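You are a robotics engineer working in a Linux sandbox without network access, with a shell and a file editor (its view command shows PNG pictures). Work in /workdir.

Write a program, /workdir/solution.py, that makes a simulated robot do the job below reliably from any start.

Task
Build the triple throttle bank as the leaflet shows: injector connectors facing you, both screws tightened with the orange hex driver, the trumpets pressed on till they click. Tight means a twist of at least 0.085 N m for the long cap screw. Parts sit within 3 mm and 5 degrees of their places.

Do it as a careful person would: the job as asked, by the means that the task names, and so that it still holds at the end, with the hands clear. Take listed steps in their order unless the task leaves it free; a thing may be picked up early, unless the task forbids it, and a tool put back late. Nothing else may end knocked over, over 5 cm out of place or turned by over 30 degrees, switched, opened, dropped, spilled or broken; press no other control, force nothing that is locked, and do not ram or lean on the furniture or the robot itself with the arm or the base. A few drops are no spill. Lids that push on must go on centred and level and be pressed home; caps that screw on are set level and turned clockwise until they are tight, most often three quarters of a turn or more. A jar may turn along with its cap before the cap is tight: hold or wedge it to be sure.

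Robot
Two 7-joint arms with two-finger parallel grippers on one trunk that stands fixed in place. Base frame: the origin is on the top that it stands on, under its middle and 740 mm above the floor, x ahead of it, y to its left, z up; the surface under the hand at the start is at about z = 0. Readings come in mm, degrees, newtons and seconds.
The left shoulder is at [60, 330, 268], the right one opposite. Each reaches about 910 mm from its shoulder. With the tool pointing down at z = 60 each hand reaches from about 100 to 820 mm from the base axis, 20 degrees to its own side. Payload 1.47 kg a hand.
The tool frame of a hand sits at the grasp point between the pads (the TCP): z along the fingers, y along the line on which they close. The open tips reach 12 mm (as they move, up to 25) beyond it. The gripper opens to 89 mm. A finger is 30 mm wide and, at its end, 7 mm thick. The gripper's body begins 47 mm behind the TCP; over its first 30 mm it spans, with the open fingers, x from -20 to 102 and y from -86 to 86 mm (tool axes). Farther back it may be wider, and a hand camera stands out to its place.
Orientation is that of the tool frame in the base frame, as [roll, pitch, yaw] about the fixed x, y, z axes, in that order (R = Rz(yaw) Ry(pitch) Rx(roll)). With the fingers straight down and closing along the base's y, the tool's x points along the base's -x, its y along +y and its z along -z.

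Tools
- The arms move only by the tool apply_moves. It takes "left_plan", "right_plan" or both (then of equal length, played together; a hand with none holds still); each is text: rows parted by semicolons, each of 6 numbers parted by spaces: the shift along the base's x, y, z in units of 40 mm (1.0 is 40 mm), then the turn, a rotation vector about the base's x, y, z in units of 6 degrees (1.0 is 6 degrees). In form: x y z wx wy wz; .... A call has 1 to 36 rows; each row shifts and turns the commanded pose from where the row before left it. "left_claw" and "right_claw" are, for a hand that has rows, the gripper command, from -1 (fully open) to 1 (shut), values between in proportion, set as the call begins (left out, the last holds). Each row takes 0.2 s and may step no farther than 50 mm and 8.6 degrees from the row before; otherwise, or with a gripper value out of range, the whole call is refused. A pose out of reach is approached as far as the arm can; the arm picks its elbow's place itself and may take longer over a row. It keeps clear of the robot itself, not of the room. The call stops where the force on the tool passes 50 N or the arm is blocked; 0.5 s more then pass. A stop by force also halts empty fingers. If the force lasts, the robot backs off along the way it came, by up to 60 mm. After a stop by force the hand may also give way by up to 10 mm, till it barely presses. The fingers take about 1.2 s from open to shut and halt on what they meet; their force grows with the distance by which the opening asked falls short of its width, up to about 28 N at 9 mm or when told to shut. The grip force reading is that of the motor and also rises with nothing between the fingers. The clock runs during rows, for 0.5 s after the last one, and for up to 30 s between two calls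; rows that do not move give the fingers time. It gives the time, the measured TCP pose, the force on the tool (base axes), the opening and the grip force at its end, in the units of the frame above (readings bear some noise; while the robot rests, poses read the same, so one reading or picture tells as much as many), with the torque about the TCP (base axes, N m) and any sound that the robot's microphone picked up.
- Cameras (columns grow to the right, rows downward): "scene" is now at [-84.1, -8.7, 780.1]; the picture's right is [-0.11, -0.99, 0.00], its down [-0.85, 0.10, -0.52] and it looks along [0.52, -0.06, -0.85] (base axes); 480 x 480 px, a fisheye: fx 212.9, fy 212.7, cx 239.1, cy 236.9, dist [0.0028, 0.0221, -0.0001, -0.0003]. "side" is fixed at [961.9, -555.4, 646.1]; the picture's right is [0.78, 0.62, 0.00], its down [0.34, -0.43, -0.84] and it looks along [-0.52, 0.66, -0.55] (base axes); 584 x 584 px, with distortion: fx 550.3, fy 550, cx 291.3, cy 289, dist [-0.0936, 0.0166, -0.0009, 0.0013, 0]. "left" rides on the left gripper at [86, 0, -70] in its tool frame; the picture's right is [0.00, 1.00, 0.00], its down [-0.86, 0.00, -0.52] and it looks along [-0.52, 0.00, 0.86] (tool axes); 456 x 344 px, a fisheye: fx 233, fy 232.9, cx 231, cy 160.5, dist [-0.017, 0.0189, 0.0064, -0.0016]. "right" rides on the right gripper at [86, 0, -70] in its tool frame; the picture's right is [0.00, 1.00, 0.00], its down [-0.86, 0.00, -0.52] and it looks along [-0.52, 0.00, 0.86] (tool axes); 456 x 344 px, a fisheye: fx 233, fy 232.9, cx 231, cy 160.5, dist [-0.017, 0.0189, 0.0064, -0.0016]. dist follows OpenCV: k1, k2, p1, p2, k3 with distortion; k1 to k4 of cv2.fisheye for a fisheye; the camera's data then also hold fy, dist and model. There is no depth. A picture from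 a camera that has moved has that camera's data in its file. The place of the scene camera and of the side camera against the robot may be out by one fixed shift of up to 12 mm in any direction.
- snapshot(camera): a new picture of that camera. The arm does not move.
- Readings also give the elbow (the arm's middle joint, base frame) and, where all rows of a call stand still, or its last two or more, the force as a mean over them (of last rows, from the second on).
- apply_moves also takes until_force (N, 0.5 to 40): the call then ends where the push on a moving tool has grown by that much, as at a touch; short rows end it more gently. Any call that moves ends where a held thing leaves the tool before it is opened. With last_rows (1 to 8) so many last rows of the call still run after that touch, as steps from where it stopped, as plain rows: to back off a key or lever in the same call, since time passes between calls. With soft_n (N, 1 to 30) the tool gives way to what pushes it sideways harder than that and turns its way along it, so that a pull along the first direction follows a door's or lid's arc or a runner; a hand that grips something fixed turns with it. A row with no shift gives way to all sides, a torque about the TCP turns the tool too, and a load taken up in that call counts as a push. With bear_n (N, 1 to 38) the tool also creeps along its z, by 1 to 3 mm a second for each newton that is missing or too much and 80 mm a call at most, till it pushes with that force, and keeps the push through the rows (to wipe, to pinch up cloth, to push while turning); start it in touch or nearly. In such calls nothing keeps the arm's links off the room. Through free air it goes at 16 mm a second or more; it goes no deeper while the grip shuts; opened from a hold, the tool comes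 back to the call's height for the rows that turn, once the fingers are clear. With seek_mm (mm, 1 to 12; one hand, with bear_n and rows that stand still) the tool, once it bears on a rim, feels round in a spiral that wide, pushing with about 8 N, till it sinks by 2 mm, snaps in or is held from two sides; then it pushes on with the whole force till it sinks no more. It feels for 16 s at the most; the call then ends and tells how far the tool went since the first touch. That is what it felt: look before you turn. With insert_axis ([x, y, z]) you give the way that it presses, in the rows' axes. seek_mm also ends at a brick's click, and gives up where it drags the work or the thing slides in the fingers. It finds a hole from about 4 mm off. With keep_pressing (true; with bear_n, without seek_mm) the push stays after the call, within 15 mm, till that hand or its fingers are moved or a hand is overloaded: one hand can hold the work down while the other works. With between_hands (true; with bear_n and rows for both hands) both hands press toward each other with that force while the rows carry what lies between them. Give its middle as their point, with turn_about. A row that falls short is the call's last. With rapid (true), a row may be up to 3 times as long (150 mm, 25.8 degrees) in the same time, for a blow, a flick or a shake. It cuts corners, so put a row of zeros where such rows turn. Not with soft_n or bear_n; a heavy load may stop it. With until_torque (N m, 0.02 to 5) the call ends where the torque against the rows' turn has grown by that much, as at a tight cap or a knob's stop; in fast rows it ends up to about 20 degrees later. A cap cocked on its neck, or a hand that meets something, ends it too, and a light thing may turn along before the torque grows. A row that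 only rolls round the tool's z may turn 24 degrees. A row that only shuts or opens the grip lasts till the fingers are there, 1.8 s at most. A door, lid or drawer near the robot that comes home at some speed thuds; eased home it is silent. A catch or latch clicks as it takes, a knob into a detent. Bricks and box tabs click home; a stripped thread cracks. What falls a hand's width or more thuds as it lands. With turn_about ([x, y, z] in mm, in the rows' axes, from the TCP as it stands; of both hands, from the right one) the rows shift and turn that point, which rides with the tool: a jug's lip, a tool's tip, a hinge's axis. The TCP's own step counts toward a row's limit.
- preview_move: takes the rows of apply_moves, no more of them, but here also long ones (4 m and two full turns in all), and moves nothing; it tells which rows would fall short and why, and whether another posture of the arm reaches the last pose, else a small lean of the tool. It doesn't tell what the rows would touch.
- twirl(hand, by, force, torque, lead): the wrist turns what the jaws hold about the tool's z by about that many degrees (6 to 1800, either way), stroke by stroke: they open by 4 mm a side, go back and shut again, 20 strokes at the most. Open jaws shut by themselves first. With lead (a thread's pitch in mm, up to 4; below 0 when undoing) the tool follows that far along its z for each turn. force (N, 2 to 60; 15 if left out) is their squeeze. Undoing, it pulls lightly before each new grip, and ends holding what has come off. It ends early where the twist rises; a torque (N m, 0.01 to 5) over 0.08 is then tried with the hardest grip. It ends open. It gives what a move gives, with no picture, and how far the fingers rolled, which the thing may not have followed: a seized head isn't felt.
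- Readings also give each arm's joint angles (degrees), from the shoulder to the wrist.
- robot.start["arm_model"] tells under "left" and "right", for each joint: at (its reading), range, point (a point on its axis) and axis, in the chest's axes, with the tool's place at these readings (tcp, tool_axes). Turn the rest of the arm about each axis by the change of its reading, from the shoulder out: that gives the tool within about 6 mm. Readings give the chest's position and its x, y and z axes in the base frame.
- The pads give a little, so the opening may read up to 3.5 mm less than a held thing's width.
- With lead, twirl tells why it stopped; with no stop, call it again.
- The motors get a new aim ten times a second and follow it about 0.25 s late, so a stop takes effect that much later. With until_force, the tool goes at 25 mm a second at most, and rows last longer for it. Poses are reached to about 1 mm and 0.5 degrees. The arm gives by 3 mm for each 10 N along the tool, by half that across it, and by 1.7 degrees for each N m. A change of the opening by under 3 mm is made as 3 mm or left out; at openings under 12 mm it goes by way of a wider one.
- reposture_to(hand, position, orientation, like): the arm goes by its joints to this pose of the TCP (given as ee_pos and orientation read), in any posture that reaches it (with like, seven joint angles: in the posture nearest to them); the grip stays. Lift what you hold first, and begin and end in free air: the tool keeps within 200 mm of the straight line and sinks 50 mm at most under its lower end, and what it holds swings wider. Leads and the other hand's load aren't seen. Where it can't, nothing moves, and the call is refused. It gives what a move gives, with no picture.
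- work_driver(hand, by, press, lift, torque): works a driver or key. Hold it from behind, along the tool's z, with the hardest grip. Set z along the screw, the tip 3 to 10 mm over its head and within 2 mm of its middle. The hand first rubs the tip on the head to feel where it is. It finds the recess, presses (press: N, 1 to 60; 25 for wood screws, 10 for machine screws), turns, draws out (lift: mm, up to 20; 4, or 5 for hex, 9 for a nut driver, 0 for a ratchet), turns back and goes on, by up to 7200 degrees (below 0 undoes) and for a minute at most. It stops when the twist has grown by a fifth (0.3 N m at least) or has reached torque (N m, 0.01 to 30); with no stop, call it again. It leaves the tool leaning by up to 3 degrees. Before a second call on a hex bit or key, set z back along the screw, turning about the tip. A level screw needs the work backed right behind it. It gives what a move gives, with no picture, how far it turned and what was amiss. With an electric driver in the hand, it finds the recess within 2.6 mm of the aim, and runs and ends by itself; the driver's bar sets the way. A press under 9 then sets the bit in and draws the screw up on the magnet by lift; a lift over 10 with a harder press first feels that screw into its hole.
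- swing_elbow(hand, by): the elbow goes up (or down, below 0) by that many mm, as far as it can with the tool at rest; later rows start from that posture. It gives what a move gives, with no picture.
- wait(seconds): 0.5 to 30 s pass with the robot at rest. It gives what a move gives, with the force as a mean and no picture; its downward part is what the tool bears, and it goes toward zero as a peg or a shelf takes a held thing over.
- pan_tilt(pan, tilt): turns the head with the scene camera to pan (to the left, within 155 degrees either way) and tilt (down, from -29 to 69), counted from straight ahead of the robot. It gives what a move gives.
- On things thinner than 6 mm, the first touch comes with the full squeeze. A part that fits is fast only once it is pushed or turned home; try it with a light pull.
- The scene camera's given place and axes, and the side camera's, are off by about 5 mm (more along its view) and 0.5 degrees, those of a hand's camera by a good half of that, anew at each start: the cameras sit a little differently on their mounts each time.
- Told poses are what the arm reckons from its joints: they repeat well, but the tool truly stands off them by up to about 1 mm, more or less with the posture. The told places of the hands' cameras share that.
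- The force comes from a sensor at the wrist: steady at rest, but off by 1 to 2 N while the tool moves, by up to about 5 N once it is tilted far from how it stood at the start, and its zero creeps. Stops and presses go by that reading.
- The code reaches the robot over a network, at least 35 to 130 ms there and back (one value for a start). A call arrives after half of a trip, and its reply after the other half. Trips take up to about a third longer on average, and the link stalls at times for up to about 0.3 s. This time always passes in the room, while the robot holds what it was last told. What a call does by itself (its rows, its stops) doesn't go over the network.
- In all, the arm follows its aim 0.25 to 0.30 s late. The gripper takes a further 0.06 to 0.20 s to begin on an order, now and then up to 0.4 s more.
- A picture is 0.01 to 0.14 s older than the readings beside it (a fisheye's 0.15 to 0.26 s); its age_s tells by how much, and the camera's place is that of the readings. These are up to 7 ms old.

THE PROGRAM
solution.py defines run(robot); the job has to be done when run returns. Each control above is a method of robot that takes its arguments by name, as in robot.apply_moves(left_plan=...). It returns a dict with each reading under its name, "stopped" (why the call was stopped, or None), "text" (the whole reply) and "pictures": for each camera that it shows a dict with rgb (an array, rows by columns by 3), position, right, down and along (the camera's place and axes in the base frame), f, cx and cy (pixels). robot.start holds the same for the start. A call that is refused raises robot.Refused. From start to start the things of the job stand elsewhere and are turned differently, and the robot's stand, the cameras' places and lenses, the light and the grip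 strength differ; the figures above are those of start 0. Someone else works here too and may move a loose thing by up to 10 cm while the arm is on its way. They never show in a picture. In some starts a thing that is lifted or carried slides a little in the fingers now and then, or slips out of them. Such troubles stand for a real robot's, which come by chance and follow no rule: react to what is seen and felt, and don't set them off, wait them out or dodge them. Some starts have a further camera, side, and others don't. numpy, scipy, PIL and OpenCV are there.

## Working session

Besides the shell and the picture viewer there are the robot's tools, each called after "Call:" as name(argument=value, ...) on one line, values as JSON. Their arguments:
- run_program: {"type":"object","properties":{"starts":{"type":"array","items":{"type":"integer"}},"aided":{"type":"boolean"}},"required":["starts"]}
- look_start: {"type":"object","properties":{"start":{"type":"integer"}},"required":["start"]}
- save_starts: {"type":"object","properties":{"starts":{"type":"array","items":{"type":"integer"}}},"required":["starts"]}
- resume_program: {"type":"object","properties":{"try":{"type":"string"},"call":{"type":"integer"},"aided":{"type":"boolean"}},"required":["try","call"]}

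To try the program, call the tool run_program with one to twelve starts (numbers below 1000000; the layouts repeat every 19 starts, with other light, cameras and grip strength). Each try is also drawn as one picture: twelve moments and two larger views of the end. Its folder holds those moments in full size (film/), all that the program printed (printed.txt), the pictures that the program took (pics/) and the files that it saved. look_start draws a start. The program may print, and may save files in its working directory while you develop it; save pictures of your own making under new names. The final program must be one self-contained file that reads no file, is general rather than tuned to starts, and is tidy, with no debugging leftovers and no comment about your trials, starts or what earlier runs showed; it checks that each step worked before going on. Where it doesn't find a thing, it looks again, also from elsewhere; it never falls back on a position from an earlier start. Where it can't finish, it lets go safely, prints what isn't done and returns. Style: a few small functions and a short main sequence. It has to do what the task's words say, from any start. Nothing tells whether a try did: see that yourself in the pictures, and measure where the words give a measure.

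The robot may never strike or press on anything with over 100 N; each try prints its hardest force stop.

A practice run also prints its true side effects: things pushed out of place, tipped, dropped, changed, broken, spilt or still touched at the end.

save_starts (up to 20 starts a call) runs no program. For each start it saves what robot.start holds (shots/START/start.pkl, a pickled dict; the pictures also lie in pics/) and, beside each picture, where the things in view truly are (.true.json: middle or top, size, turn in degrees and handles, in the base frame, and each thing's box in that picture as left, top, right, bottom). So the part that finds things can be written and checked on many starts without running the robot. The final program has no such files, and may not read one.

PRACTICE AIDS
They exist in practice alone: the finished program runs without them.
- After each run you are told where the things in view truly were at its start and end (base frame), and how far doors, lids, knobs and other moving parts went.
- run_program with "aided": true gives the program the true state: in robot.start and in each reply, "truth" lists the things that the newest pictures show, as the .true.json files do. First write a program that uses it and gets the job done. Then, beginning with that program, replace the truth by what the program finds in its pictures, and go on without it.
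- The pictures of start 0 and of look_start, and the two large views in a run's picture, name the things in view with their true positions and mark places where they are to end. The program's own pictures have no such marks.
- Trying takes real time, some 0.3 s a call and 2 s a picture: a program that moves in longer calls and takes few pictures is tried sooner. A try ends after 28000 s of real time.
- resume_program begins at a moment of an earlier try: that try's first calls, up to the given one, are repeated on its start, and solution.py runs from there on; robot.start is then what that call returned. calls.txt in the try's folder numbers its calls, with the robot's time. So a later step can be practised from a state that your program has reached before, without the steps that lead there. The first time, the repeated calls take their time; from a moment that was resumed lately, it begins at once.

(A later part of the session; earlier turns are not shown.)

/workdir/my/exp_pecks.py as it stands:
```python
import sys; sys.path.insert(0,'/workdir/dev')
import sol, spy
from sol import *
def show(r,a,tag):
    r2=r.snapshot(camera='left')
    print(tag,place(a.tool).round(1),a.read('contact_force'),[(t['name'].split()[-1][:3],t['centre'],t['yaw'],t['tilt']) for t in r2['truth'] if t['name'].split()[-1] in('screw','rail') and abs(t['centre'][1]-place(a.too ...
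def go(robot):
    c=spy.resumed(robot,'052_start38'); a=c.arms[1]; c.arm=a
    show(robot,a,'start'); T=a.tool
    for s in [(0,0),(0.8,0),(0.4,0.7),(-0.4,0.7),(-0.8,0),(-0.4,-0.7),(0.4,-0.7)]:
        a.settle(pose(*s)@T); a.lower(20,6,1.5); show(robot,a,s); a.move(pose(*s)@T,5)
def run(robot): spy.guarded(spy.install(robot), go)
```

```bash
cd /workdir && cat src/a_geometry.py src/b_things.py src/c_vision.py
```

```text
"""Builds the triple throttle bank: seals, injectors, spacers, rail, screws, trumpets.

Poses are 4 x 4 matrices in the base frame; lengths are in mm, angles in degrees.
"""
from collections import namedtuple
from contextlib import contextmanager, suppress
from copy import copy
from itertools import product

import cv2
import numpy as np
from numpy.linalg import inv, norm
from scipy.spatial.distance import cdist
from scipy.spatial.transform import Rotation


class Trouble(Exception):
    """A step that did not work."""


class Dropped(Trouble):
    """The held part has left the hand."""


# ---------------------------------------------------------------- geometry

def pose(x=0, y=0, z=0, rx=0, ry=0, rz=0):
    """A shift and a turn (as a rotation vector)."""
    T = np.eye(4)
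    T[:3, :3] = cv2.Rodrigues(np.radians([float(rx), ry, rz]))[0]
    T[:3, 3] = x, y, z
    return T


def apply(T, points):
    return np.asarray(points, float) @ T[:3, :3].T + T[:3, 3]


def place(T):
    return T[:3, 3]


def heading(T):
    return np.degrees(np.arctan2(T[1, 0], T[0, 0]))


def slant(T):
    """How far a pose's z axis is from upright, either way up."""
    return np.degrees(np.arccos(min(1, abs(T[2, 2]))))


def turn_between(a, b):
    """The rotation vector, in base axes, that turns pose a into pose b."""
    return Rotation.from_matrix(b[:3, :3] @ a[:3, :3].T).as_rotvec(degrees=True)


def wrap(angle):
    return (angle + 180) % 360 - 180


def highest(scored):
    return max(scored, key=lambda entry: entry[0])


def circle(r, z, x=0, y=0, n=24):
    a = np.arange(n) * 2 * np.pi / n
    return np.c_[x + r * np.cos(a), y + r * np.sin(a), np.full(n, z)]


def tube(r, z0, z1, x=0, y=0, n=24):
    return np.vstack([circle(r, z0, x, y, n), circle(r, z1, x, y, n)])


def block(xs, ys, zs):
    return np.array(list(product(xs, ys, zs)), float)


def rim(r, z, x=0, y=0, bright_inside=True):
    """A round edge as pairs of points, with its brighter side to the left."""
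    points = circle(r, z, x, y, int(12 + 1.5 * r))[::1 if bright_inside else -1]
    return np.stack([points, np.roll(points, -1, 0)], 1)


# ---------------------------------------------------------------- the things

BENCH_RGB = np.array([54, 82, 100])
# The mix of R, G, B that brings a colour out, and its bounds in (log R/G, log B/G).
COLOURS = {
    "red": ((1, -1, 0), (0.4, -0.5), (9, 0.7)),
    "green": ((-0.4, 1, -0.6), (-9, -9), (-0.5, -0.25)),
    "brass": ((0.5, 0.5, -1), (-0.42, -9), (0.6, -0.12)),
    "blue": ((0, -1.2, 1), (-9, 0.42), (0.2, 9)),
    "orange": ((1, 0, -1), (0.3, -9), (9, -0.25)),
    "grey": ((0.33, 0.33, 0.33), (-0.16, -0.16), (0.16, 0.16)),
    "steel": ((1, 0, -1), (-0.28, -0.16), (0.16, 0.3)),
    "black": ((-0.6, -0.2, -0.2), None, None),
    "bench": (None, (-0.6, 0.03), (-0.2, 0.33)),
}

ANY_YAW = range(-180, 180, 15)
Part = namedtuple("Part", "kind pose score", defaults=[1])
# The finger tips' height on a part, its width, the opening asked, and the turns and shifts to choose from.
Grip = namedtuple("Grip", "tips width squeeze yaws shifts", defaults=(0, ANY_YAW, (0, -7, 7)))


class Kind:
    """A part's looks, as it stands upright, and how it is held.

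    solids are the convex pieces in its colour, and faint those that give no clear outline as it stands;
    front and back are pieces in other colours that show before and behind them; marks are the edges
    on its faces; sunk is how deep it stands in a holder.
    """

    def __init__(self, name, colour, grip, solids, front=(), back=(), faint=(), marks=(), headings=(0,), sunk=0):
        self.name, self.colour, self.grip, self.marks, self.sunk = name, colour, grip, marks, sunk
        self.solids, self.front, self.back, self.coloured = solids, front, back, [*solids, *faint]
        self.pieces = [*self.coloured, *front, *back]
        self.corners = np.vstack(self.pieces)
        self.height, self.span = self.corners[:, 2].max(), np.ptp(self.corners[:, :2], axis=0).max()
        self.rests = [pose(z=4 if sunk else 0, rz=a) for a in headings]
        self.round = len(headings) == 1
        self.freedom = (4, 4, 0, 0, 0, 0 if self.round else 8)
        self.standing, self.frame, self.poise, self.fallen = self, np.eye(4), np.eye(4), []

    def lies(self, at, height, width, tilt=90, roll=90, tips=1, arc=180, colour=None, poise=np.eye(4)):
        """Adds a way of lying, as a kind whose x runs toward the side that is to come up.

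        The point of the part that is given lies at a height over that kind's origin, where it is gripped;
        that x points within an arc either side of ahead. When it is stood up again, it is let go
        off its place by poise, and settles by itself.
        """
        frame = pose(z=height, ry=tilt) @ pose(rz=roll) @ pose(*np.negative(at))
        groups = [[apply(frame, piece) for piece in group] for group in (self.coloured, self.front, self.back)]
        kind = Kind(f"fallen {self.name}", colour or self.colour, Grip(tips, width, self.grip.squeeze), *groups,
                    headings=range(-arc, arc, 5 if max(self.span, self.height) > 100 else 15))
        kind.standing, kind.frame, kind.poise = self, frame, poise
        if self.span > 100:  # one end may rest on something
            kind.freedom = (4, 4, 3, 3, 0, 8)
        self.fallen.append(kind)

    def edges(self, view, T):
        return np.vstack([view.outline(self.solids, T, self.front), *self.marks])

    def sure_edges(self, view, T):
        """The edges that show whatever stands behind the part."""
        return np.vstack(self.marks) if self.marks and self.colour in ("brass", "grey") else self.edges(view, T)


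SEAL = Kind("seal", "red", Grip(3.5, 22, 20.5), [tube(12.5, 0, 12)])
CONNECTOR = pose(z=35.15, ry=-22)
INJECTOR = Kind("injector", "green", Grip(55, 12, yaws=range(-90, 91, 15)),
                [tube(9.85, 22.7, 50.5), apply(CONNECTOR, block((4, 23.5), (-5.9, 5.9), (-4.25, 4.25)))],
                [tube(5.8, 49.5, 68), apply(CONNECTOR, block((23.5, 23.6), (-4.5, 4.5), (-5.5, 2.75)))],
                [tube(8, 0, 20)], headings=range(0, 360, 20))
SPACER = Kind("spacer", "brass", Grip(14, 14.6), [tube(7.3, 0, 30)],
              marks=[rim(7.4, 29.7), rim(3.3, 29.7, bright_inside=False)])
RAIL = Kind("rail", "red", Grip(17, 18, 0, (-90, 90), range(-40, 41, 10)),
            [block((-8.4, 8.4), (y, y + 17), (15, 31.5)) for y in range(-102, 102, 17)]
            + [np.vstack([tube(8.7, 0, 5, 25, y), block([0], (y - 8.7, y + 8.7), (0, 5))]) for y in (-40, 40)],
            back=[tube(6, 17, 29, 0, y) for y in (-106, 112, 124)],
            faint=[tube(11, 0, 15, 0, y) for y in (-80, 0, 80)]
            + [block((0, 8), (y - 8, y + 8), (0, 15)) for y in (-40, 40)],
            marks=[rim(3.6, 4.5, 25, y, False) for y in (-40, 40)], headings=range(0, 360, 5))
SCREW = Kind("screw", "grey", Grip(42, 10, shifts=[-6]), [tube(3, 0, 28)], faint=[tube(3, 28, 45), tube(5, 45, 51)],
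             marks=[rim(2.9, 50.5, bright_inside=False)], sunk=26)
DRIVER = Kind("driver", "orange", Grip(89, 27, 0, range(-120, 181, 60), [0]),
              [np.vstack([circle(r, z, n=6) for r, z in ((8.2, 73), (15.5, 87), (15.5, 145.5), (13.5, 151))])],
              back=[tube(3, 0, 73)], marks=[rim(8.7, 151.6, bright_inside=False)],
              headings=range(0, 360, 40), sunk=50)
BIT = Kind("bit", "black", None, [tube(2.9, 0, 55)])
TRUMPET = Kind("trumpet", "blue", Grip(28, 53.6, shifts=[0]),
               [tube(24.2, 0, 13), tube(20, 13, 43), tube(26.8, 43.3, 46)])

SEAL.lies((0, 0, 8), 12.5, 22, arc=90, poise=pose(rx=15))
INJECTOR.lies((7, 0, 42), 9.85, 33, poise=pose(ry=-4))
INJECTOR.lies((7, 0, 42), 9.85, 33, roll=-90, poise=pose(ry=-4))
INJECTOR.lies((0, 0, 40), 21.8, 19.7, tilt=69, roll=0, tips=12, poise=pose(ry=-4))
SPACER.lies((0, 0, 25), 7.3, 14.6, arc=90)
RAIL.lies((13, 40, 4), 24, 17.4, tilt=94, roll=180, tips=24, poise=pose(ry=-18))
RAIL.lies((30, 40, 16.5), 15, 17.4, tilt=180, roll=180, tips=15)
SCREW.lies((0, 0, 48), 5, 10, tilt=87.5, colour="steel", poise=pose(z=13))
DRIVER.lies((0, 0, 105), 13.5, 30, poise=pose(z=13))
TRUMPET.lies((0, 0, 38), 26.5, 53.6, tilt=86.7, tips=8, poise=pose(rx=15))
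TRUMPET.lies((0, 0, 24), 22, 48.4, tilt=180, tips=22)

PLATE = 12  # the height of the body's base plate
SEATS = [(0, y) for y in (-80, 0, 80)]
POSTS = [(25, y) for y in (-40, 40)]
BORES = [(-50, y) for y in (-80, 0, 80)]
BODY_EDGES = np.vstack(
    [rim(16.6, 49, *at) for at in SEATS] + [rim(8.1, 44, *at, False) for at in SEATS]
    + [rim(11.6, 66, *at) for at in POSTS] + [rim(2.85, 59, *at, False) for at in POSTS]
    + [rim(20.55, 83.5, *at) for at in BORES] + [rim(16.7, 83.5, *at, False) for at in BORES])


def reach_of_tips(width):
    """How far the finger tips stand beyond the TCP at an opening."""
    return np.sqrt(55 ** 2 - (width / 2 - 8.9) ** 2) - 30


def finger_boxes(width):
    """The fingers and their links, in tool axes."""
    tip = reach_of_tips(width)
    return [((-x, x), sorted([side * width / 2, side * (width / 2 + thick)]), (-85, tip - short))
            for x, thick, short in ((15, 8, 0), (15, 14, 14), (15, 32, 48), (9, 56 - 0.11 * width, 60))
            for side in (-1, 1)]


def hand_boxes(width):
    """The fingers, the gripper's body and the camera, in tool axes."""
    return finger_boxes(width) + [((-30, 30), (-53, 53), (-90, -47)), ((-38, 38), (-53, 53), (-160, -90)),
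                                  ((-46, 46), (-46, 46), (-250, -150)),
                                  ((-63, 0), (-20, 20), (-140, -83)), ((0, 104), (-18, 18), (-150, -68))]


# ---------------------------------------------------------------- pictures

class View:
    """A hand camera's picture, white-balanced on the bench top."""

    def __init__(self, picture, arm):
        self.arm, self.tool = arm, arm.tool
        self.focal = np.array([picture["f"], picture["fy"]])
        self.centre = np.array([picture["cx"], picture["cy"]])
        self.bend = np.r_[picture["dist"][::-1], 1]
        self.told = pose(*picture["position"])
        axes = np.array([picture[k] for k in ("right", "down", "along")], float).T
        self.told[:3, :3] = Rotation.from_matrix(axes).as_matrix()
        rgb = cv2.GaussianBlur(picture["rgb"].astype(np.float32), (0, 0), 0.7)
        r, g, b = np.moveaxis(rgb, 2, 0)
        bench = (b > 1.3 * r) & (g > 1.15 * r) & (b < 1.55 * g) & (g > 25)
        self.rgb = rgb * np.float32(BENCH_RGB / np.median(rgb[bench], 0)) if bench.any() else rgb
        level = np.log(self.rgb + 6)
        self.tint = level[..., ::2] - level[..., 1:2]
        rows, columns = np.indices(r.shape)
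        lens = np.hypot(columns - self.centre[0], rows - self.centre[1]) < 1.05 * self.focal[0]
        hand = self.draw([block(*b) for b in finger_boxes(arm.width)], self.tool)
        self.clear = cv2.erode(np.uint8(lens & ~hand & (rows < 0.85 * len(r))), np.ones((5, 5)),
                               borderValue=0) > 0

    @property
    def eye(self):
        return self.told @ self.arm.lens_fix

    def project(self, points):
        p = apply(inv(self.eye), points)
        r = np.hypot(p[..., 0], p[..., 1]) + 1e-9
        angle = np.arctan2(r, p[..., 2])
        scale = angle * np.polyval(self.bend, np.minimum(angle, 1.3) ** 2) / r
        return p[..., :2] * scale[..., None] * self.focal + self.centre

    def on_level(self, pixel, z):
        """Where the ray through a pixel meets the height z."""
        d = (pixel - self.centre) / self.focal
        angle = r = norm(d) + 1e-9
        for _ in range(6):
            angle = r / np.polyval(self.bend, angle ** 2)
        ray = self.eye[:3, :3] @ np.r_[np.sin(angle) * d / r, np.cos(angle)]
        return place(self.eye) + ray * (z - self.eye[2, 3]) / min(ray[2], -1e-3)

    def mask(self, colour):
        low, high = COLOURS[colour][1:]
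        return (cv2.inRange(self.tint, low, high) > 0) & self.clear

    def channel(self, colour):
        return self.rgb @ np.float32(COLOURS[colour][0])

    def draw(self, solids, T):
        canvas = np.zeros(self.rgb.shape[:2], np.uint8)
        for solid in solids:
            corners = np.int32(self.project(apply(T, solid)) * 8)
            cv2.fillConvexPoly(canvas, cv2.convexHull(corners), 1, shift=3)
        return canvas > 0

    def coverage(self, part):
        """The share of a part's outline that shows its colour."""
        drawn = self.draw(part.kind.coloured, part.pose) & self.clear
        return np.count_nonzero(self.mask(part.kind.colour) & drawn) / max(30, np.count_nonzero(drawn))

    def without(self, parts):
        """The view with those parts masked out."""
        view = copy(self)
        for part in parts:
            view.clear = view.clear & ~self.draw(part.kind.pieces, part.pose)
        return view

    def outline(self, solids, T, front=()):
        """The border of what shows of convex solids behind others, as pairs of points in their frame."""
        edges = []
        for solid, shows in [(s, True) for s in solids] + [(s, False) for s in front]:
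            corners = np.float32(self.project(apply(T, solid)))
            order = cv2.convexHull(corners, clockwise=shows, returnPoints=False)[:, 0]
            for i, j in zip(order, np.roll(order, -1)):
                run = np.linspace(solid[i], solid[j], 2 + int(norm(corners[i] - corners[j]) / 3))
                edges += zip(run, run[1:])
        edges, shown = np.array(edges), self.draw(solids, T) & ~self.draw(front, T)
        pixel, outward = self.edge_pixels(apply(T, edges))
        return edges[sample(shown, pixel - 2 * outward) > 0.5 + sample(shown, pixel + 2.5 * outward)]

    def edge_pixels(self, edges):
        """Each edge's middle in the picture and the way to its darker side."""
        along = self.project(edges[:, 1]) - self.project(edges[:, 0])
        along /= norm(along, axis=1, keepdims=True) + 1e-9
        return self.project(edges.mean(1)), along[:, ::-1] * [-1, 1]


def sample(image, pixels):
    pixels = np.float32(pixels)
    flat = pixels.ndim == 2
    values = cv2.remap(np.float32(image), pixels[None] if flat else pixels, None, cv2.INTER_LINEAR)
    return values[0] if flat else values


def nearest_edges(image, pixel, outward, reach):
    """How far outward the picture falls most steeply, and how steeply."""
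    steps = np.arange(-reach - 1, reach + 1.01, 0.5)
    profile = sample(image, pixel[:, None] + steps[:, None] * outward[:, None])
    slope, steps = profile[:, :-2] - profile[:, 2:], steps[2:-2]
    before, here, after = slope[:, :-2], slope[:, 1:-1], slope[:, 2:]
    peaks = np.where((here >= before) & (here > after), np.maximum(here, 0), 0)
    best = np.arange(len(pixel)), (peaks * np.exp(-0.5 * (steps / reach) ** 2)).argmax(1)
    fine = 0.25 * (before - after)[best] / np.minimum((before - 2 * here + after)[best], -1e-6)
    return steps[best[1]] + np.clip(fine, -0.5, 0.5), peaks[best]


def fit(views, edges_of, colour, T, freedom, axes=None, reach=6, lens=0):
    """Moves the pose T till its edges lie on those in the pictures.

    freedom is the spread allowed in each shift and turn about axes; with lens, the camera's
    mount is fitted too. Returns the pose and the share of edges that were found.
    """
    axes = pose(*place(T)) if axes is None else axes
    spread = np.r_[freedom, np.multiply(lens, [4, 4, 4, 1, 1, 1]), 0.3] + 1e-5
    images, total = [view.channel(colour) for view in views], np.zeros(13)
    for reach in np.round(2 * np.geomspace(reach, 2, 7)) / 2:
        rows = []
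        for view, image in zip(views, images):
            edges = apply(T, edges_of(view, T))
            if len(edges) == 0:
                continue
            pixel, outward = view.edge_pixels(edges)
            points = edges.mean(1)
            pull = np.stack([((view.project(points + e) - pixel) * outward).sum(1) * 10
                             for e in 0.1 * np.eye(3)], 1)
            own, camera = (np.c_[pull @ F[:3, :3],
                                 np.radians(np.cross(points - place(F), pull) @ F[:3, :3])]
                           for F in (axes, view.eye))
            offset, strength = nearest_edges(image, pixel, outward, reach)
            table = np.c_[own, -camera, np.ones(len(own)), offset - total[12], strength]
            rows += list(table[sample(view.clear, pixel) > 0.9])
        if len(rows) < 8:
            return T, 0.0
        rows = np.array(rows)
        J, offset, strength = rows[:, :13], rows[:, 13], rows[:, 14]
        strength = np.clip(strength / max(2, 0.6 * np.percentile(strength, 75)), 0, 1)
        weight = 3 * strength / (1 + (offset / (0.4 * reach)) ** 2) ** 2
        step = np.linalg.solve(J.T @ (J * weight[:, None]) + np.diag(spread ** -2),
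                               J.T @ (weight * offset) - total / spread ** 2)
        total += step
        T = axes @ pose(*step[:6]) @ inv(axes) @ T
        if lens:
            views[0].arm.lens_fix = views[0].arm.lens_fix @ pose(*step[6:12])
    return T, np.mean((strength > 0.4) & (abs(offset) < 1.2))


def overlap(a, b):
    return np.count_nonzero(a & b) / max(1, np.count_nonzero(a | b))


def centroid(mask):
    m = cv2.moments(np.uint8(mask), True)
    return np.array([m["m10"], m["m01"]]) / max(1, m["m00"])


def blobs(view, colour):
    """The patches of a colour, with their holes filled; an injector's top may cut its connector off."""
    gap = 11 if colour == INJECTOR.colour else 3
    mask = cv2.morphologyEx(np.uint8(view.mask(colour)), cv2.MORPH_CLOSE, np.ones((gap, gap)))
    for contour in cv2.findContours(mask, cv2.RETR_EXTERNAL, cv2.CHAIN_APPROX_SIMPLE)[0]:
        if cv2.contourArea(contour) > 25:
            yield cv2.drawContours(np.zeros_like(mask), [contour], 0, 1, -1) > 0


def recognise(view, kind, blob, floor):
    """The part at rest that best explains a patch; its score tells how well, by area and by edges."""
    def cover(T):
        free = ~view.draw(kind.front, T)
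        return overlap(blob & (free | coloured), view.draw(kind.solids, T) & view.clear & free)

    guesses, coloured, middle = [], view.mask(kind.colour), np.vstack(kind.solids).mean(0)
    for T in kind.rests:
        z = apply(T, middle)[2] + floor
        seen = view.on_level(centroid(blob), z)
        T = pose(*(seen - apply(T, middle))) @ T
        drawn = view.draw(kind.solids, T)
        if 0.4 < np.count_nonzero(blob) / max(1, np.count_nonzero(drawn)) < 1.8:
            guesses.append(pose(*(seen - view.on_level(centroid(drawn), z))) @ T)
    fits = [fit([view], kind.edges, kind.colour, T, kind.freedom, T, reach=4)
            for T in sorted(guesses, key=cover)[-6:] if cover(T) > 0.35]
    if not fits:
        return Part(kind, None, 0)
    part = fit_part([view], Part(kind, highest((cover(T) + share, T) for T, share in fits)[1]), reach=3)
    return part._replace(score=0.6 * cover(part.pose) + 0.4 * part.score - 0.07 * (kind is not kind.standing))


def fit_part(views, part, freedom=None, **options):
    """A part moved onto its edges in the pictures; its score is the share of them found."""
    kind = part.kind
    return Part(kind, *fit(views, kind.sure_edges, kind.colour, part.pose, freedom or kind.freedom, part.pose,
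                           **options))
```

```bash
cd /workdir && cat src/d_search.py src/e_arm.py
```

```text
# ---------------------------------------------------------------- finding things on the bench

CELL = 2.0
GRID = np.stack(np.meshgrid(np.arange(100, 700, CELL), np.arange(-660, 660, CELL), indexing="ij"), -1)


def flatten(view, image, z):
    """A picture laid out on the grid at the height z."""
    return sample(image * view.clear, view.project(np.dstack([GRID, np.full(GRID.shape[:2], z)])))


def best_pose(layers, headings):
    """The place and heading at which the spots of all layers score highest."""
    best = (-np.inf, None)
    for a in headings:
        score = sum(np.roll(image, -np.rint(apply(pose(rz=a), [*spot, 0])[:2] / CELL).astype(int), (0, 1))
                    for image, spots in layers for spot in spots)
        at = np.unravel_index(score.argmax(), score.shape)
        best = max(best, (score[at], pose(*GRID[at], rz=a)), key=lambda b: b[0])
    return best


def ring_response(flat, rings):
    """How strongly the grid shows rings of (radius, weight) round each cell."""
    distance = CELL * np.hypot(*np.mgrid[-14:15, -14:15])
    bands = [(abs(distance - r) < 1.6, weight) for r, weight in rings]
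    return cv2.filter2D(flat, -1, sum(weight * band / band.sum() for band, weight in bands))


def fit_body(views, T, freedom=(9, 9, 0, 0, 0, 3), **options):
    return fit(views, lambda view, T: BODY_EDGES, "grey", T, freedom, **options)


def find_body(views):
    """The throttle body, known by the bright rims of its bores, seats and posts."""
    found = []
    for view in views:
        grey, layers = view.channel("grey") * view.mask("grey"), []
        for z, r, spots in ((83.5, 18.6, BORES), (49, 14, SEATS), (66, 9.5, POSTS)):
            response = ring_response(flatten(view, grey, z), ((r, 1), (r - 6, -0.5), (r + 6, -0.5)))
            layers.append((np.minimum(cv2.dilate(response, np.ones((2, 2))), 40), spots))
        score, T = best_pose(layers, range(0, 360, 3))
        found.append((score, *fit_body([view], T, reach=3)))
    score, T, share = max(found, key=lambda f: f[0] * f[2])
    return T if share > 0.45 else None


def find_leaflet(views, bare):
    """The leaflet, known by its white front edge and the bare bench round it."""
    white = sum(flatten(view, view.mask("grey") & (view.channel("grey") > 110), 0) for view in views)
    inside = np.float32(np.minimum(white, 1) - 2 * bare)
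    front, side = np.linspace(-204, 204, 14), np.linspace(-20, 90, 4)
    layers = [(inside, [(91, y) for y in front] + list(product(side, (-205, 205)))),
              (np.float32(bare), [(101, y) for y in front] + list(product(side, (-215, 215))))]
    layers = [(cv2.blur(image, (4, 4)), spots) for image, spots in layers]
    rough = heading(best_pose(layers, range(-60, 61, 4))[1])
    score, T = best_pose(layers, rough + np.arange(-3, 3.1))
    return T if score > 22 else None


def on_bench(view, blob, body):
    """Whether a patch is wholly in view and borders on the bare bench or the front of the body's base."""
    near = (cv2.dilate(np.uint8(blob), np.ones((13, 13))) > 0) & ~blob
    ground = view.mask("bench") | view.draw([block((-24, 45), (-154, 150), [PLATE])], body)
    return view.clear[near].mean() > 0.9 and ground[near].mean() > 0.2


def find_screws(views, spots):
    """The screws among the spots: from every side a head shows a dark recess in a bright ring."""
    def shade(view, r):
        return sample(view.channel("grey"), view.project(spots[:, None] + circle(r, 0, n=8))).mean(1) + 9

    contrast, screws = np.min([np.log(shade(view, 4) / shade(view, 1.2)) for view in views], 0), []
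    while contrast.max() > 0.25:
        head = spots[contrast.argmax()]
        contrast[norm(spots - head, axis=1) < 12] = 0
        screws.append(fit_part(views, Part(SCREW, pose(*head) @ pose(z=-SCREW.height)), (1, 1, 0, 0, 0, 0), reach=3))
    return [screw for screw in screws if screw.score > 0.4]


# ---------------------------------------------------------------- the arms

CAMERA_MOUNT = np.array([86.2, 0, -70])
JOINT_RANGES = [(-120, 120), (-65, 65), (-110, 110), (0, 172), (-90, 90), (12, 140), (-166, 166)]
ELBOW_LIMIT = -88  # a sign hangs behind the robot
STAGE = 45  # with a load the robot declines wider swings of a joint, or takes ways of its own


def down(x, y, z, yaw=0, lean=0):
    """A tool pose with the fingers down; with lean they point away from the camera's side."""
    return pose(x, y, z, rz=yaw) @ pose(rx=180) @ pose(ry=-lean)


def raised(T, by):
    return pose(z=by) @ T


def gap_to_boxes(points, boxes):
    low, high = np.transpose(boxes, (2, 0, 1))[:, :, None]
    beyond = np.maximum(low - points, points - high)
    return (norm(np.maximum(beyond, 0), axis=2) + np.minimum(beyond.max(2), 0)).min(initial=99)


def gap_to_rod(points, a, b, radius):
    along = np.clip((points - a) @ (b - a) / ((b - a) @ (b - a)), 0, 1)
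    return norm(points - a - along[:, None] * (b - a), axis=1).min(initial=999) - radius


class Arm:
    def __init__(self, cell, name):
        self.cell, self.name, self.side = cell, name, 1 if name == "left" else -1
        model, chest = cell.reply["arm_model"][name], pose(*cell.reply["chest position"])
        chest[:3, :3] = np.transpose(cell.reply["chest axes"])
        self.angles0, self.tool0 = np.array(model["at"]), chest @ pose(*model["tcp"])
        self.tool0[:3, :3] = chest[:3, :3] @ np.transpose(model["tool_axes"])
        self.points0 = apply(chest, model["point"])
        self.axes0 = model["axis"] @ chest[:3, :3].T / norm(model["axis"], axis=1, keepdims=True)
        self.lens_fix, self.offsets = np.eye(4), []
        self.body = self.held = None

    def read(self, what):
        return np.array(self.cell.reply[f"{self.name}_{what}"], float)

    @property
    def width(self):
        return float(self.read("width"))

    @property
    def tool(self):
        """The tool's pose, in the frame of the camera's readings."""
        T = pose(*(self.read("ee_pos") - np.mean(self.offsets or [0], 0)))
        T[:3, :3] = Rotation.from_euler("xyz", self.read("orientation"), degrees=True).as_matrix()
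        return T

    @property
    def load(self):
        """The box round the held part, in tool axes."""
        if self.held is None:
            return []
        points = apply(self.held.pose, self.held.kind.corners)
        return [np.c_[points.min(0), points.max(0)]]

    @property
    def carried(self):
        """The held part, in the base frame."""
        return self.held._replace(pose=self.tool @ self.held.pose)

    def azimuth(self, T):
        x, y, _ = place(T) - self.points0[1]
        return np.degrees(np.arctan2(y, x))

    def joints(self, angles):
        """The tool's pose and each joint's point and axis."""
        T, points, axes = np.eye(4), [], []
        for point, axis, angle in zip(self.points0, self.axes0, angles - self.angles0):
            points.append(apply(T, point))
            axes.append(T[:3, :3] @ axis)
            turn = pose(0, 0, 0, *axis * angle)
            turn[:3, 3] = point - apply(turn, point)
            T = T @ turn
        return T @ self.tool0, np.array(points), np.array(axes)

    def solve(self, tool, first):
        """The joint angles for a tool pose with the first joint given, if there are any."""
        inward = -self.side * self.azimuth(tool)
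        q = np.array([first, 0, inward - first, 125, 0, 55, inward + self.side * heading(tool)])
        for _ in range(25):
            T, points, axes = self.joints(q)
            error = np.r_[(place(tool) - place(T)) / 5, turn_between(T, tool)]
            if abs(error).max() < 0.03:
                return wrap(q) if all(low < a < high for a, (low, high) in zip(wrap(q), JOINT_RANGES)) else None
            J = np.c_[np.radians(np.cross(axes, place(T) - points)) / 5, axes][1:].T
            step = np.linalg.solve(J.T @ J + 1e-3 * np.eye(6), J.T @ error)
            q[1:] += step * min(1, 25 / abs(step).max())
        return None

    def hand_room(self, tool, width=None):
        """The gap to the things on the bench, of the hand as it is or of the bare hand at an opening."""
        points = apply(inv(tool), self.cell.obstacles)
        points = points[norm(points - (0, 0, -50), axis=1) < 230]
        return gap_to_boxes(points, hand_boxes(width) if width else hand_boxes(self.width) + self.load)

    def link_room(self, angles):
        """The gap between the arm's links and the tall things round it."""
        tool, p, a = self.joints(angles)
        housing = p[1] - 78 * self.side * a[1]
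        rods = [(p[1], housing, 54), (housing, housing + 0.45 * (p[2] - housing), 62),
                (p[1], p[2], 52), (p[3], p[4], 56), (p[4] - 45 * a[5], p[4] + 45 * a[5], 48),
                (p[4], apply(tool, (0, 0, -240)), 48)]
        tall = self.cell.obstacles[self.cell.obstacles[:, 2] > 110]
        behind = p[3, 0] - 60 * abs(a[3, 0]) - ELBOW_LIMIT
        return min(behind, *(gap_to_rod(tall, *rod) for rod in rods))

    def posture(self, tool):
        """The usual joint angles for a tool pose, or others that leave the links more room."""
        least = 55 if self.held and self.held.kind is DRIVER else 30  # driving swings the shoulder inward
        usual, best = max(least, -0.6 * self.side * self.azimuth(tool)), (4, None)
        for first in usual + np.array([0, 15, -15, 30, -30, 50, -50]):
            q = self.solve(tool, first)
            if q is not None:
                best = max(best, (self.link_room(q), q), key=lambda b: b[0])
            if best[0] > 18:
                break
        return best[1]

    def way_room(self, way):
        """The least gap on a way by the joints, its two ends apart."""
        stops = np.vstack([np.linspace(a, b, 3 + int(abs(b - a).max() / 3))
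                           for a, b in zip(way, way[1:])])
        tools = [self.joints(q)[0] for q in stops]
        low = 55 + max([box[2][1] for box in self.load], default=25)
        gaps = [min(self.hand_room(T), self.link_room(q) + 5, T[2, 3] - low) for T, q in zip(tools, stops)]
        for end in (0, -1):
            gaps[:] = [max(g, 20) if g > min(gaps[end], 8) - 1 and norm(place(T) - place(tools[end])) < 40
                       else g for g, T in zip(gaps, tools)]
        return min(gaps)

    def routes(self, goal):
        yield [goal]
        for z in (150, 200, 260, 340):
            start, end = ([raised(T, z - T[2, 3])] * int(z > T[2, 3] + 10) for T in (self.tool, goal))
            yield start + end + [goal]
            yield start + [down(420, 330 * self.side, z)] + end + [goal]
        for x, y in ((60, 60), (80, 0), (60, -60)):  # out from under something
            yield [pose(x, y, 20) @ self.tool, down(420, 330 * self.side, 200), raised(goal, 40), goal]

    def way_to(self, goal):
        """The joint angles along the first route to a pose that is well clear of everything, if any is."""
        best = (2, None)
        for route in self.routes(goal):
            way = [self.read("joint angles"), *map(self.posture, route)]
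            if all(q is not None for q in way):
                best = highest([best, (self.way_room(way), way)])
            if best[0] > 17:
                break
        return best[1]

    def travel(self, goal):
        way = self.way_to(goal)
        if way is None:
            raise Trouble(f"the {self.name} hand has no free way to {place(goal).round()}")
        for a, b in zip(way, way[1:]):
            stages = 1 + int(abs(b - a).max() / STAGE) * bool(self.held)
            for q in np.linspace(a, b, 1 + stages)[1:]:
                self.reposture(q)

    def reposture(self, angles):
        T = self.joints(angles)[0]
        orientation = Rotation.from_matrix(T[:3, :3]).as_euler("xyz", degrees=True)
        if self.cell.call("reposture_to", hand=self.name, position=place(T).tolist(),
                          orientation=orientation.tolist(), like=angles.tolist()):
            raise Trouble(self.cell.reply["stopped"])

    def move(self, goal, step=30, **options):
        """Goes straight to a pose; tells why it stopped, if it did."""
        shift, turn = place(goal) - place(self.tool), turn_between(self.tool, goal)
        turn[abs(turn) < 0.3] = 0
        rows = min(36, 1 + int(max(norm(shift) / step, norm(turn) / 8)))
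        row = " ".join(f"{v:.5f}" for v in np.r_[shift / 40, turn / 6] / rows)
        return self.cell.call("apply_moves", **{f"{self.name}_plan": ";".join([row] * rows)}, **options)

    def settle(self, goal):
        """Goes gently to a pose and makes up for what it falls short by."""
        for share in (1, 0.7, 0.5, 0.4, 0.4):
            error = place(goal) - place(self.tool)
            if norm(error * (1, 1, 0.3)) < 0.45 and norm(turn_between(self.tool, goal)) < 0.6:
                return
            stopped = self.move(pose(*(share - 1) * error) @ goal, 5, until_force=8)
            if stopped or norm(self.read("contact_force")) > 12:
                raise Trouble(f"the {self.name} hand met something")

    def lower(self, by, force, step=2):
        """Goes down till it pushes with that force; tells whether it did."""
        return bool(self.move(raised(self.tool, -by), step, until_force=force))

    def push(self, force):
        """Pushes straight down and eases off; the aim leans toward the shoulder, as the arm gives outward."""
        way = apply(pose(rz=self.azimuth(self.tool)), (-0.35, 0, -1)) / 1.55
        self.lower(10, 3, 1)
        self.move(pose(*way * (force + 6)) @ self.tool, 1.2, until_force=force - 2)
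        self.move(pose(*way * -self.read("contact_force")[2]) @ self.tool, 3)

    def rise(self, by, step=15):
        self.move(raised(self.tool, by), step)

    def grip(self, width):
        claw = float(np.clip(1 - width / 44.5, -1, 1))
        self.cell.call("apply_moves", **{f"{self.name}_plan": "0 0 0 0 0 0", f"{self.name}_claw": claw})

    def look(self):
        self.cell.call("wait", seconds=0.5)
        picture = self.cell.robot.snapshot(camera=self.name)["pictures"][self.name]
        self.offsets.append(self.read("ee_pos") + self.tool[:3, :3] @ CAMERA_MOUNT - picture["position"])
        return View(picture, self)

    def view_pose(self, point, yaw, distance, lean=0):
        """The tool pose from which the camera sees a point from nearly above."""
        T = down(0, 0, 0, yaw, lean)
        return pose(*(point - apply(T, CAMERA_MOUNT + distance * np.array([-0.3, 0, 0.95])))) @ T

    def park(self):
        goal = down(420, 470 * self.side, 320)
        if norm(place(goal) - place(self.tool)) > 10:
            self.travel(goal)
```

```bash
cd /workdir && cat src/f_cell.py; cat dev/spy.py; cat dev/wrapper.py; cat dev/ed.py; ls
```

```text
# ---------------------------------------------------------------- what is known of the bench

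Fixture = namedtuple("Fixture", "pose size")
LOOSE = (RAIL, TRUMPET, DRIVER, INJECTOR, SEAL, SPACER, SCREW)
SURVEY = [(400, 420), (560, 420), (560, 100), (400, 100)]
SECOND_SURVEY = [(480, 260), (480, -60), (580, -60)]
SEARCH = block((360, 490, 620), range(-450, 451, 150), [210])
BENCH = np.array([700, 598])  # how far ahead and aside things can lie
SCREW_BLOCK = 105  # the length of the block that the screws stand in


def sheet(xs, ys, z, spacing=8):
    return block(*(np.linspace(a, b, 2 + int((b - a) / spacing)) for a, b in (xs, ys)), [z])


BODY_TOP = np.vstack([sheet((-92, 45), (-154, 150), PLATE - 2), sheet((-74, -26), (-134, 134), 84)]
                     + [circle(16.6, 49, *at) for at in SEATS] + [circle(11.6, 66, *at) for at in POSTS]
                     + [sheet((-26, x), (y - 4, y + 4), 58) for x, y in POSTS])
WHEEL = [block((-75, -25), (-130, -108), (25, 75))]
LEAFLET_FACE = np.vstack([sheet((-96, 96), (-214, 214), 4, 12),
                          apply(pose(99, ry=60), sheet((-306, 0), (-216, 216), 0, 9))])


def within(T, points, half_x, half_y):
    local = apply(inv(T), points)
    return (abs(local[..., 0]) < half_x) & (abs(local[..., 1]) < half_y)


def coincide(old, new):
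    """Whether two parts were seen in one and the same place."""
    return (norm((apply(old.pose, old.kind.corners) - place(new.pose))[:, :2], axis=1).min() < 18
            or old.kind is new.kind and norm(place(old.pose) - place(new.pose)) < 30)


class Cell:
    """The robot and its picture of the bench."""

    def __init__(self, robot):
        self.robot, self.reply = robot, robot.start
        self.arms = [Arm(self, "right"), Arm(self, "left")]
        self.arm, self.body, self.leaflet, self.holder = self.arms[0], None, None, None
        self.sounds, self.drawn = "", np.zeros(3)
        self.parts, self.built, self.fixtures, self.tried = [], [], [], []
        self.bare = np.zeros(GRID.shape[:2], bool)
        self.update_obstacles()

    def call(self, control, **arguments):
        try:
            self.reply = getattr(self.robot, control)(**arguments)
        except self.robot.Refused as refusal:
            raise Trouble(str(refusal)) from None
        self.sounds += str(self.reply.get("heard") or "")
        if "left the tool" in str(self.reply["stopped"]) and self.arm.held:
            check_hold(self.arm)
            raise Trouble(f"the {self.arm.held.kind.name} has shifted in the fingers")
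        return self.reply["stopped"]

    def arm_for(self, T):
        """The arm on the side of a pose, with the other one out of its way."""
        self.arm, other = self.arms[::-1] if T[1, 3] > 0 else self.arms
        other.park()
        return self.arm

    def update_obstacles(self, without=None):
        clouds = [apply(p.pose, p.kind.corners) for p in self.parts + self.built if p is not without]
        clouds += [apply(f.pose, sheet(*np.outer(f.size, (-0.5, 0.5)), 32)) for f in self.fixtures]
        clouds += [apply(T, cloud) for T, cloud in ((self.body, BODY_TOP), (self.leaflet, LEAFLET_FACE))
                   if T is not None]
        self.obstacles = np.vstack(clouds + [np.empty((0, 3))])

    @contextmanager
    def ignoring(self, part):
        self.update_obstacles(without=part)
        yield
        self.update_obstacles()

    def forget(self, part):
        self.parts = [p for p in self.parts if p is not part]
        self.update_obstacles()

    def renew(self, old, new):
        self.parts.append(new)
        self.forget(old)
        return new

    def add(self, part):
        self.built.append(part)
        self.update_obstacles()

    def find(self, kind):
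        """The loose part of a kind that was seen best; it is searched for if none is known."""
        for _ in self.searches(kind):
            found = [(p.score + (p.kind is kind), p) for p in self.parts if p.kind.standing is kind]
            if found:
                return highest(found)[1]
        raise Trouble(f"no {kind.name} was found")

    def searches(self, kind):
        """Looks for a kind of part from one place after another."""
        yield
        if kind is SCREW:
            for fixture in sorted(self.fixtures, key=lambda f: max(f.size)):
                if max(fixture.size) > 0.8 * SCREW_BLOCK:
                    yield self.scan_for_screws(fixture)
        near = place(self.arm.tool)
        for spot in sorted(SEARCH, key=lambda spot: norm(spot - near) + 999 * (spot[1] * near[1] < 0)):
            with suppress(Trouble):
                self.arm_for(pose(*spot)).travel(down(*spot))
                self.note(self.arm.look(), kind)
            yield

    def scan_for_screws(self, fixture):
        arm, views = self.arm_for(fixture.pose), []
        arm.grip(89)
        for yaw in (-60, 0, 60):
            try:
                arm.travel(down(*place(fixture.pose)[:2], 120, yaw))
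                views.append(arm.look())
            except Trouble:
                continue
        if len(views) > 1:
            spots = sheet(*np.outer(fixture.size, (-0.5, 0.5)), SCREW.height + 4, 0.8)
            self.parts += find_screws(views, apply(fixture.pose, spots))
            self.update_obstacles()

    def free_spots(self, arm):
        """The places in easy reach that lie farthest from everything and from the bench's edges."""
        spots = block(range(400, 650, 30), arm.side * np.arange(60, 520, 30), [0])
        things = np.vstack([self.obstacles, *map(place, self.tried)])
        gaps = np.min([cdist(spots[:, :2], things[:, :2]).min(1), *(BENCH - abs(spots[:, :2])).T], 0)
        return [pose(*spot) for spot in spots[np.argsort(-gaps)[:50]]]

    def on_plate(self, points, margin=0):
        return within(self.body @ pose(-23.5, -2), points, 68.5 + margin, 152 + margin)

    def taken(self, points, margin):
        """Which points lie under the body or the leaflet."""
        return self.on_plate(points, margin) | within(self.leaflet, points, 96 + margin, 210 + margin)

    def is_open(self, point):
        """Whether a point lies on the bench, and neither under the leaflet nor amid the body."""
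        return (100 < point[0] and (abs(point[:2]) < BENCH).all() and not within(self.leaflet, point, 93, 207)
                and not within(self.body @ pose(-32), point, 50, 100))

    def sightings(self, view, kind, wanted):
        """The loose parts of a kind in a picture; a wanted kind may also have fallen over."""
        mounted = view.draw(WHEEL * (kind is SPACER), self.body)
        for part in self.built:
            mounted |= view.draw(part.kind.coloured * (part.kind.colour == kind.colour), part.pose)
        ways = [kind] * (kind is not SCREW) + kind.fallen * (wanted and not (kind.sunk and self.holder is None))
        alike = [p for p in self.parts if kind is SEAL and p.kind.standing is RAIL]
        for blob in blobs(view.without(alike), ways[0].colour) if ways else ():
            if mounted[blob].mean() < 0.3 and on_bench(view, blob, self.body):
                floor = PLATE * self.on_plate(view.on_level(centroid(blob), PLATE + kind.height / 2))
                part = max((recognise(view, way, blob, floor) for way in ways), key=lambda p: p.score)
                if part.score > 0.5 and self.is_open(place(part.pose)):
                    yield part._replace(score=part.score - norm(place(view.eye) - place(part.pose)) / 1000)

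    def note(self, view, wanted=None):
        """Brings the list of loose parts up to date with a picture."""
        bench = view.mask("bench")
        drawn = [view.draw(p.kind.solids, p.pose) for p in self.parts]
        self.parts = [p for p, d in zip(self.parts, drawn) if d.sum() < 30 or bench[d].mean() < 0.75]
        for kind in LOOSE:
            for new in self.sightings(view, kind, kind is wanted):
                rivals = [p for p in self.parts if p.kind.colour == kind.colour and coincide(p, new)]
                if new.score > 0.2 and all(p.kind.standing is kind and p.score < new.score
                                           or kind is RAIL and p.kind.standing is SEAL for p in rivals):
                    self.parts = [p for p in self.parts if not any(p is r for r in rivals)] + [new]
        self.update_obstacles()

    def find_fixtures(self):
        """Whatever else stands on the bench, as boxes."""
        points = np.dstack([GRID, np.zeros(GRID.shape[:2])])
        covered = np.uint8(~self.bare & ~self.taken(points, 8))
        for part in self.parts:
            if part.kind is not DRIVER:
                cells = (apply(part.pose, part.kind.corners)[:, :2] - GRID[0, 0]) / CELL
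                cv2.fillConvexPoly(covered, cv2.convexHull(np.int32(cells[:, ::-1])), 0)
        covered = cv2.morphologyEx(covered, cv2.MORPH_OPEN, np.ones((9, 9)))
        self.fixtures = []
        for contour in cv2.findContours(covered, cv2.RETR_EXTERNAL, cv2.CHAIN_APPROX_SIMPLE)[0]:
            middle, size, angle = cv2.minAreaRect(np.float32(GRID[0, 0] + CELL * contour[:, 0, ::-1]))
            if 25 < min(size) and max(size) < 250 and 250 < middle[0] < 640:
                self.fixtures.append(Fixture(pose(*middle, rz=angle), np.array(size)))
        self.update_obstacles()

    def sweep(self, arm, spots):
        views = []
        for x, y in spots:
            arm.travel(down(x, y * arm.side, 300))
            views.append(arm.look())
        return views

    def map_bench(self, views):
        self.bare = np.max([flatten(view, view.mask("bench"), 0) for view in views], 0) > 0.5
        self.leaflet = find_leaflet(views, self.bare)
        self.update_obstacles()

    def calibrate(self, arm, body):
        """Fits the camera's mount, and the body as this arm sees it, from several sides."""
        views = []
        for y, yaw, distance in ((-90, 0, 125), (0, -70, 170), (0, 0, 210), (0, 70, 170), (90, 0, 125)):
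            arm.travel(arm.view_pose(apply(body, (-15, y, 70)), yaw, distance))
            views.append(arm.look())
        for reach in (20, 14, 8, 3):
            body, share = fit_body(views, body, reach=reach, lens=1)
        if share < 0.6:
            raise Trouble("the throttle body is not seen clearly")
        arm.body = self.body = body

    def survey(self):
        """Each hand looks over its side of the bench and is calibrated on the body."""
        views = []
        self.arms[1].park()
        for arm in self.arms:
            own = self.sweep(arm, SURVEY)
            body = find_body(own)
            if body is None:
                own += self.sweep(arm, SECOND_SURVEY)
                body = find_body(own)
            if body is None:
                raise Trouble("the throttle body was not found")
            views += own
            self.body = body
            self.map_bench(views)
            self.calibrate(arm, body)
            arm.park()
        self.map_bench(views)
        if self.leaflet is None:
            raise Trouble("the leaflet was not found, so the arms cannot keep clear of it")
        for view in views:
            self.note(view)
        self.find_fixtures()


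"""Debug tracing by monkeypatching."""
import sol, numpy as np, functools, traceback, pickle
from sol import *
from rec import Rec
np.set_printoptions(precision=1,suppress=True,linewidth=170)
LOG=open('trace.txt','w'); DEPTH=[0]; CELL_=[None]
def P(*a): print('  '*DEPTH[0]+' '.join(str(x) for x in a),file=LOG,flush=True)
def fmt(v):
    if isinstance(v,sol.Part): return f'{v.kind.name}{fmt(v.pose)} s{v.score:.2f}'
    if isinstance(v,np.ndarray) and v.shape==(4,4):
        tilt=np.degrees(np.arccos(min(1,abs(v[2,2]))))
        return f'[{v[0,3]:.1f} {v[1,3]:.1f} {v[2,3]:.1f} h{heading(v):.1f}'+(f' t{tilt:.1f}]' if tilt>0.3 else ']')
    if isinstance(v,(sol.Arm,sol.Kind)): return v.name
    if isinstance(v,(sol.Cell,sol.View)): return ''
    if isinstance(v,(tuple,list)): return '('+' '.join(fmt(x) for x in v)+')'
    if isinstance(v,float): return f'{v:.2f}'
    return str(v)
def trace(owner,name,nest=True):
    f=getattr(owner,name)
    @functools.wraps(f)
    def g(*a,**k):
        if nest: P('>',name,*[fmt(x) for x in a]); DEPTH[0]+=1
        try: r=f(*a,**k)
        except Trouble as e: P('!',name,e); raise
        finally:
            if nest: DEPTH[0]-=1
        if nest:
            if r is not None: P('<',name,fmt(r))
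        else: P('=',name,*[fmt(x) for x in a[:2]],'->',fmt(r))
        return r
    setattr(owner,name,g)
SKIP=('left','right','chest','head','text','truth','pictures','clock','arm_model','stops so far','stopped in')
def install(robot,names=()):
    rec=Rec(robot); old=sol.Cell.call
    def call(s,control,**k):
        CELL_[0]=s
        try: r=old(s,control,**k)
        except Trouble as e: P('REFUSED',control,k,e); raise
        if control=='wait': return r
        h=k.get('hand') or ('left' if 'left_plan' in k else 'right'); a=s.arms[h=='left']; R=s.reply
        extra={x:v for x,v in R.items() if not x.startswith(SKIP) and v is not None}
        opt={x:v for x,v in k.items() if not x.endswith('plan') and x not in('hand','position','orientation','like')}
        P(f'#{len(rec.log)-1} {R["clock"]:.0f}s',control[:5],h[0],fmt(a.tool),'F',a.read('contact_force'),'w',a.width,opt or '',extra or '')
        return r
    sol.Cell.call=call
    oldlook=sol.Arm.look
    def look(s):
        v=oldlook(s); T=rec.log[-1][2].get('truth') or []
        near=[t for t in T if np.hypot(*(np.array(t['centre'][:2])-place(s.tool)[:2]))<45]
        if s.held:
            k=s.held.kind.standing; C=s.carried.pose@s.held.kind.frame; mid=apply(C,{'injector':(7,0,34),'rail':(11,11.5,16)}.get(k.name,(0,0,k.height/2)))
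            c=[t for t in T if t['name'].endswith(k.name)]
            if c:
                t=min(c,key=lambda t:norm(t['centre']-mid))
                P(f'#{len(rec.log)-1} HELD',k.name,'err(tool)',(t['centre']-mid)@s.tool[:3,:3],'tilt',t['tilt'],'dyaw',round(wrap(t['yaw']-90-heading(C))) if not k.round else '','w',s.width)
                return v
        near=[t for t in near if np.hypot(*(np.array(t['centre'][:2])-place(s.tool)[:2]))<30]
        P(f'#{len(rec.log)-1} look',*[f"TRUE {t['name'].split()[-1]} {t['centre']} y{t['yaw']} t{t['tilt']}" for t in near])
        return v
    sol.Arm.look=look
    for n in ('fit_part','fit_body'): trace(sol,n,False)
    oldfit=sol.fit
    def fit(views,e,colour,T,fr,axes=None,reach=6,lens=0):
        r=oldfit(views,e,colour,T,fr,axes,reach,lens)
        if reach==12 or colour=='black': P('SLIDE',colour,(place(r[0])-place(T))@views[0].tool[:3,:3],f'tilt {turn_between(T,r[0])@views[0].tool[:3,1]:.1f} s{r[1]:.2f}')
        return r
    sol.fit=fit
    sol.print=lambda *a: (P('PRINT',*a),print(*a))
    for n in ('plan_grasp','resting_place','fetch','sight','close_in','take','put_back','check_hold','recover','offer','feel_in','press_seal','press_trumpet','let_go','seen_at','twist','face_connector','make_room','draw_out',*names):
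        if hasattr(sol,n): trace(sol,n)
    if hasattr(sol,'STEPS'): sol.STEPS[:]=[(w,p,[getattr(sol,f.__name__,f) for f in fs]) for w,p,fs in sol.STEPS]
    return rec
def guarded(rec,fn):
    try: fn(rec)
    except Exception: P(traceback.format_exc()); print(traceback.format_exc()[-200:])
    finally:
        rec.save()
        c=CELL_[0]
        if c:
            c.robot=None; pickle.dump(c,open('cell.pkl','wb'))
def resumed(robot,run):
    import glob
    c=pickle.load(open(sorted(glob.glob(f'/workdir/runs/{run}*'))[0]+'/cell.pkl','rb'))
    c.robot=robot; c.reply=robot.start; c.sounds=''
    K={(k.name,k.frame.round(1).tobytes()):k for b in vars(sol).values() if isinstance(b,sol.Kind) for k in [b,*b.fallen]}
    fix=lambda p: p and p._replace(kind=K[p.kind.name,p.kind.frame.round(1).tobytes()])
    c.holder=getattr(c,'holder',None)
    c.parts=[fix(p) for p in c.parts]; c.built=[fix(p) for p in c.built]
    for a in c.arms: a.held=fix(a.held)
    c.update_obstacles(); return c
import sys; sys.path.insert(0,'/workdir/dev')
import sol, spy
def run(robot): spy.guarded(spy.install(robot), sol.run)
A,B,C,D,E,F,G,H=['/workdir/src/'+n+'.py' for n in 'a_geometry b_things c_vision d_search e_arm f_cell g_handling h_steps'.split()]
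def sub(f,a,b):
    s=open(f).read(); assert s.count(a)==1,(f,a,s.count(a)); open(f,'w').write(s.replace(a,b))
def span(f,a,b,new):
    s=open(f).read(); i=s.index(a); j=s.index(b,i) if b else len(s); open(f,'w').write(s[:i]+new+s[j:])
dev
my
pics
runs
shots
solution.py
src
src_026
src_034
src_035
src_036
src_048
src_050
src_053
src_054
start0
trace.txt
```

```bash
cd /workdir && cp my/exp_pecks.py solution.py && ls runs | tail -20; sed -n '455,480p' runs/056_start57*/calls.txt | cut -c1-220
```

```text
053_start51
053_start52
053_start53
053_start54
053_start55
054_start55
055_start55
056_start56
056_start57
056_start58
056_start59
056_start60
056_start61
056_start62
056_start63
056_start64
056_start65
057_start65
058_start57
059_start59
455 540.9 s apply_moves
456 542.3 s apply_moves
457 543.4 s wait
458 543.5 s snapshot
459 544.7 s apply_moves
460 546.3 s apply_moves
461 548.7 s reposture_to
462 551.1 s apply_moves
463 552.1 s wait
464 552.2 s snapshot
465 553.5 s apply_moves
466 554.3 s apply_moves
467 555.1 s apply_moves
468 556.8 s apply_moves
469 557.6 s apply_moves
470 558.4 s apply_moves
471 560.3 s apply_moves
472 561.1 s apply_moves
473 561.9 s apply_moves
474 562.7 s apply_moves
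475 563.5 s apply_moves
476 565.3 s apply_moves
477 566.1 s apply_moves
478 566.9 s apply_moves
479 567.7 s apply_moves
480 569.6 s apply_moves
```

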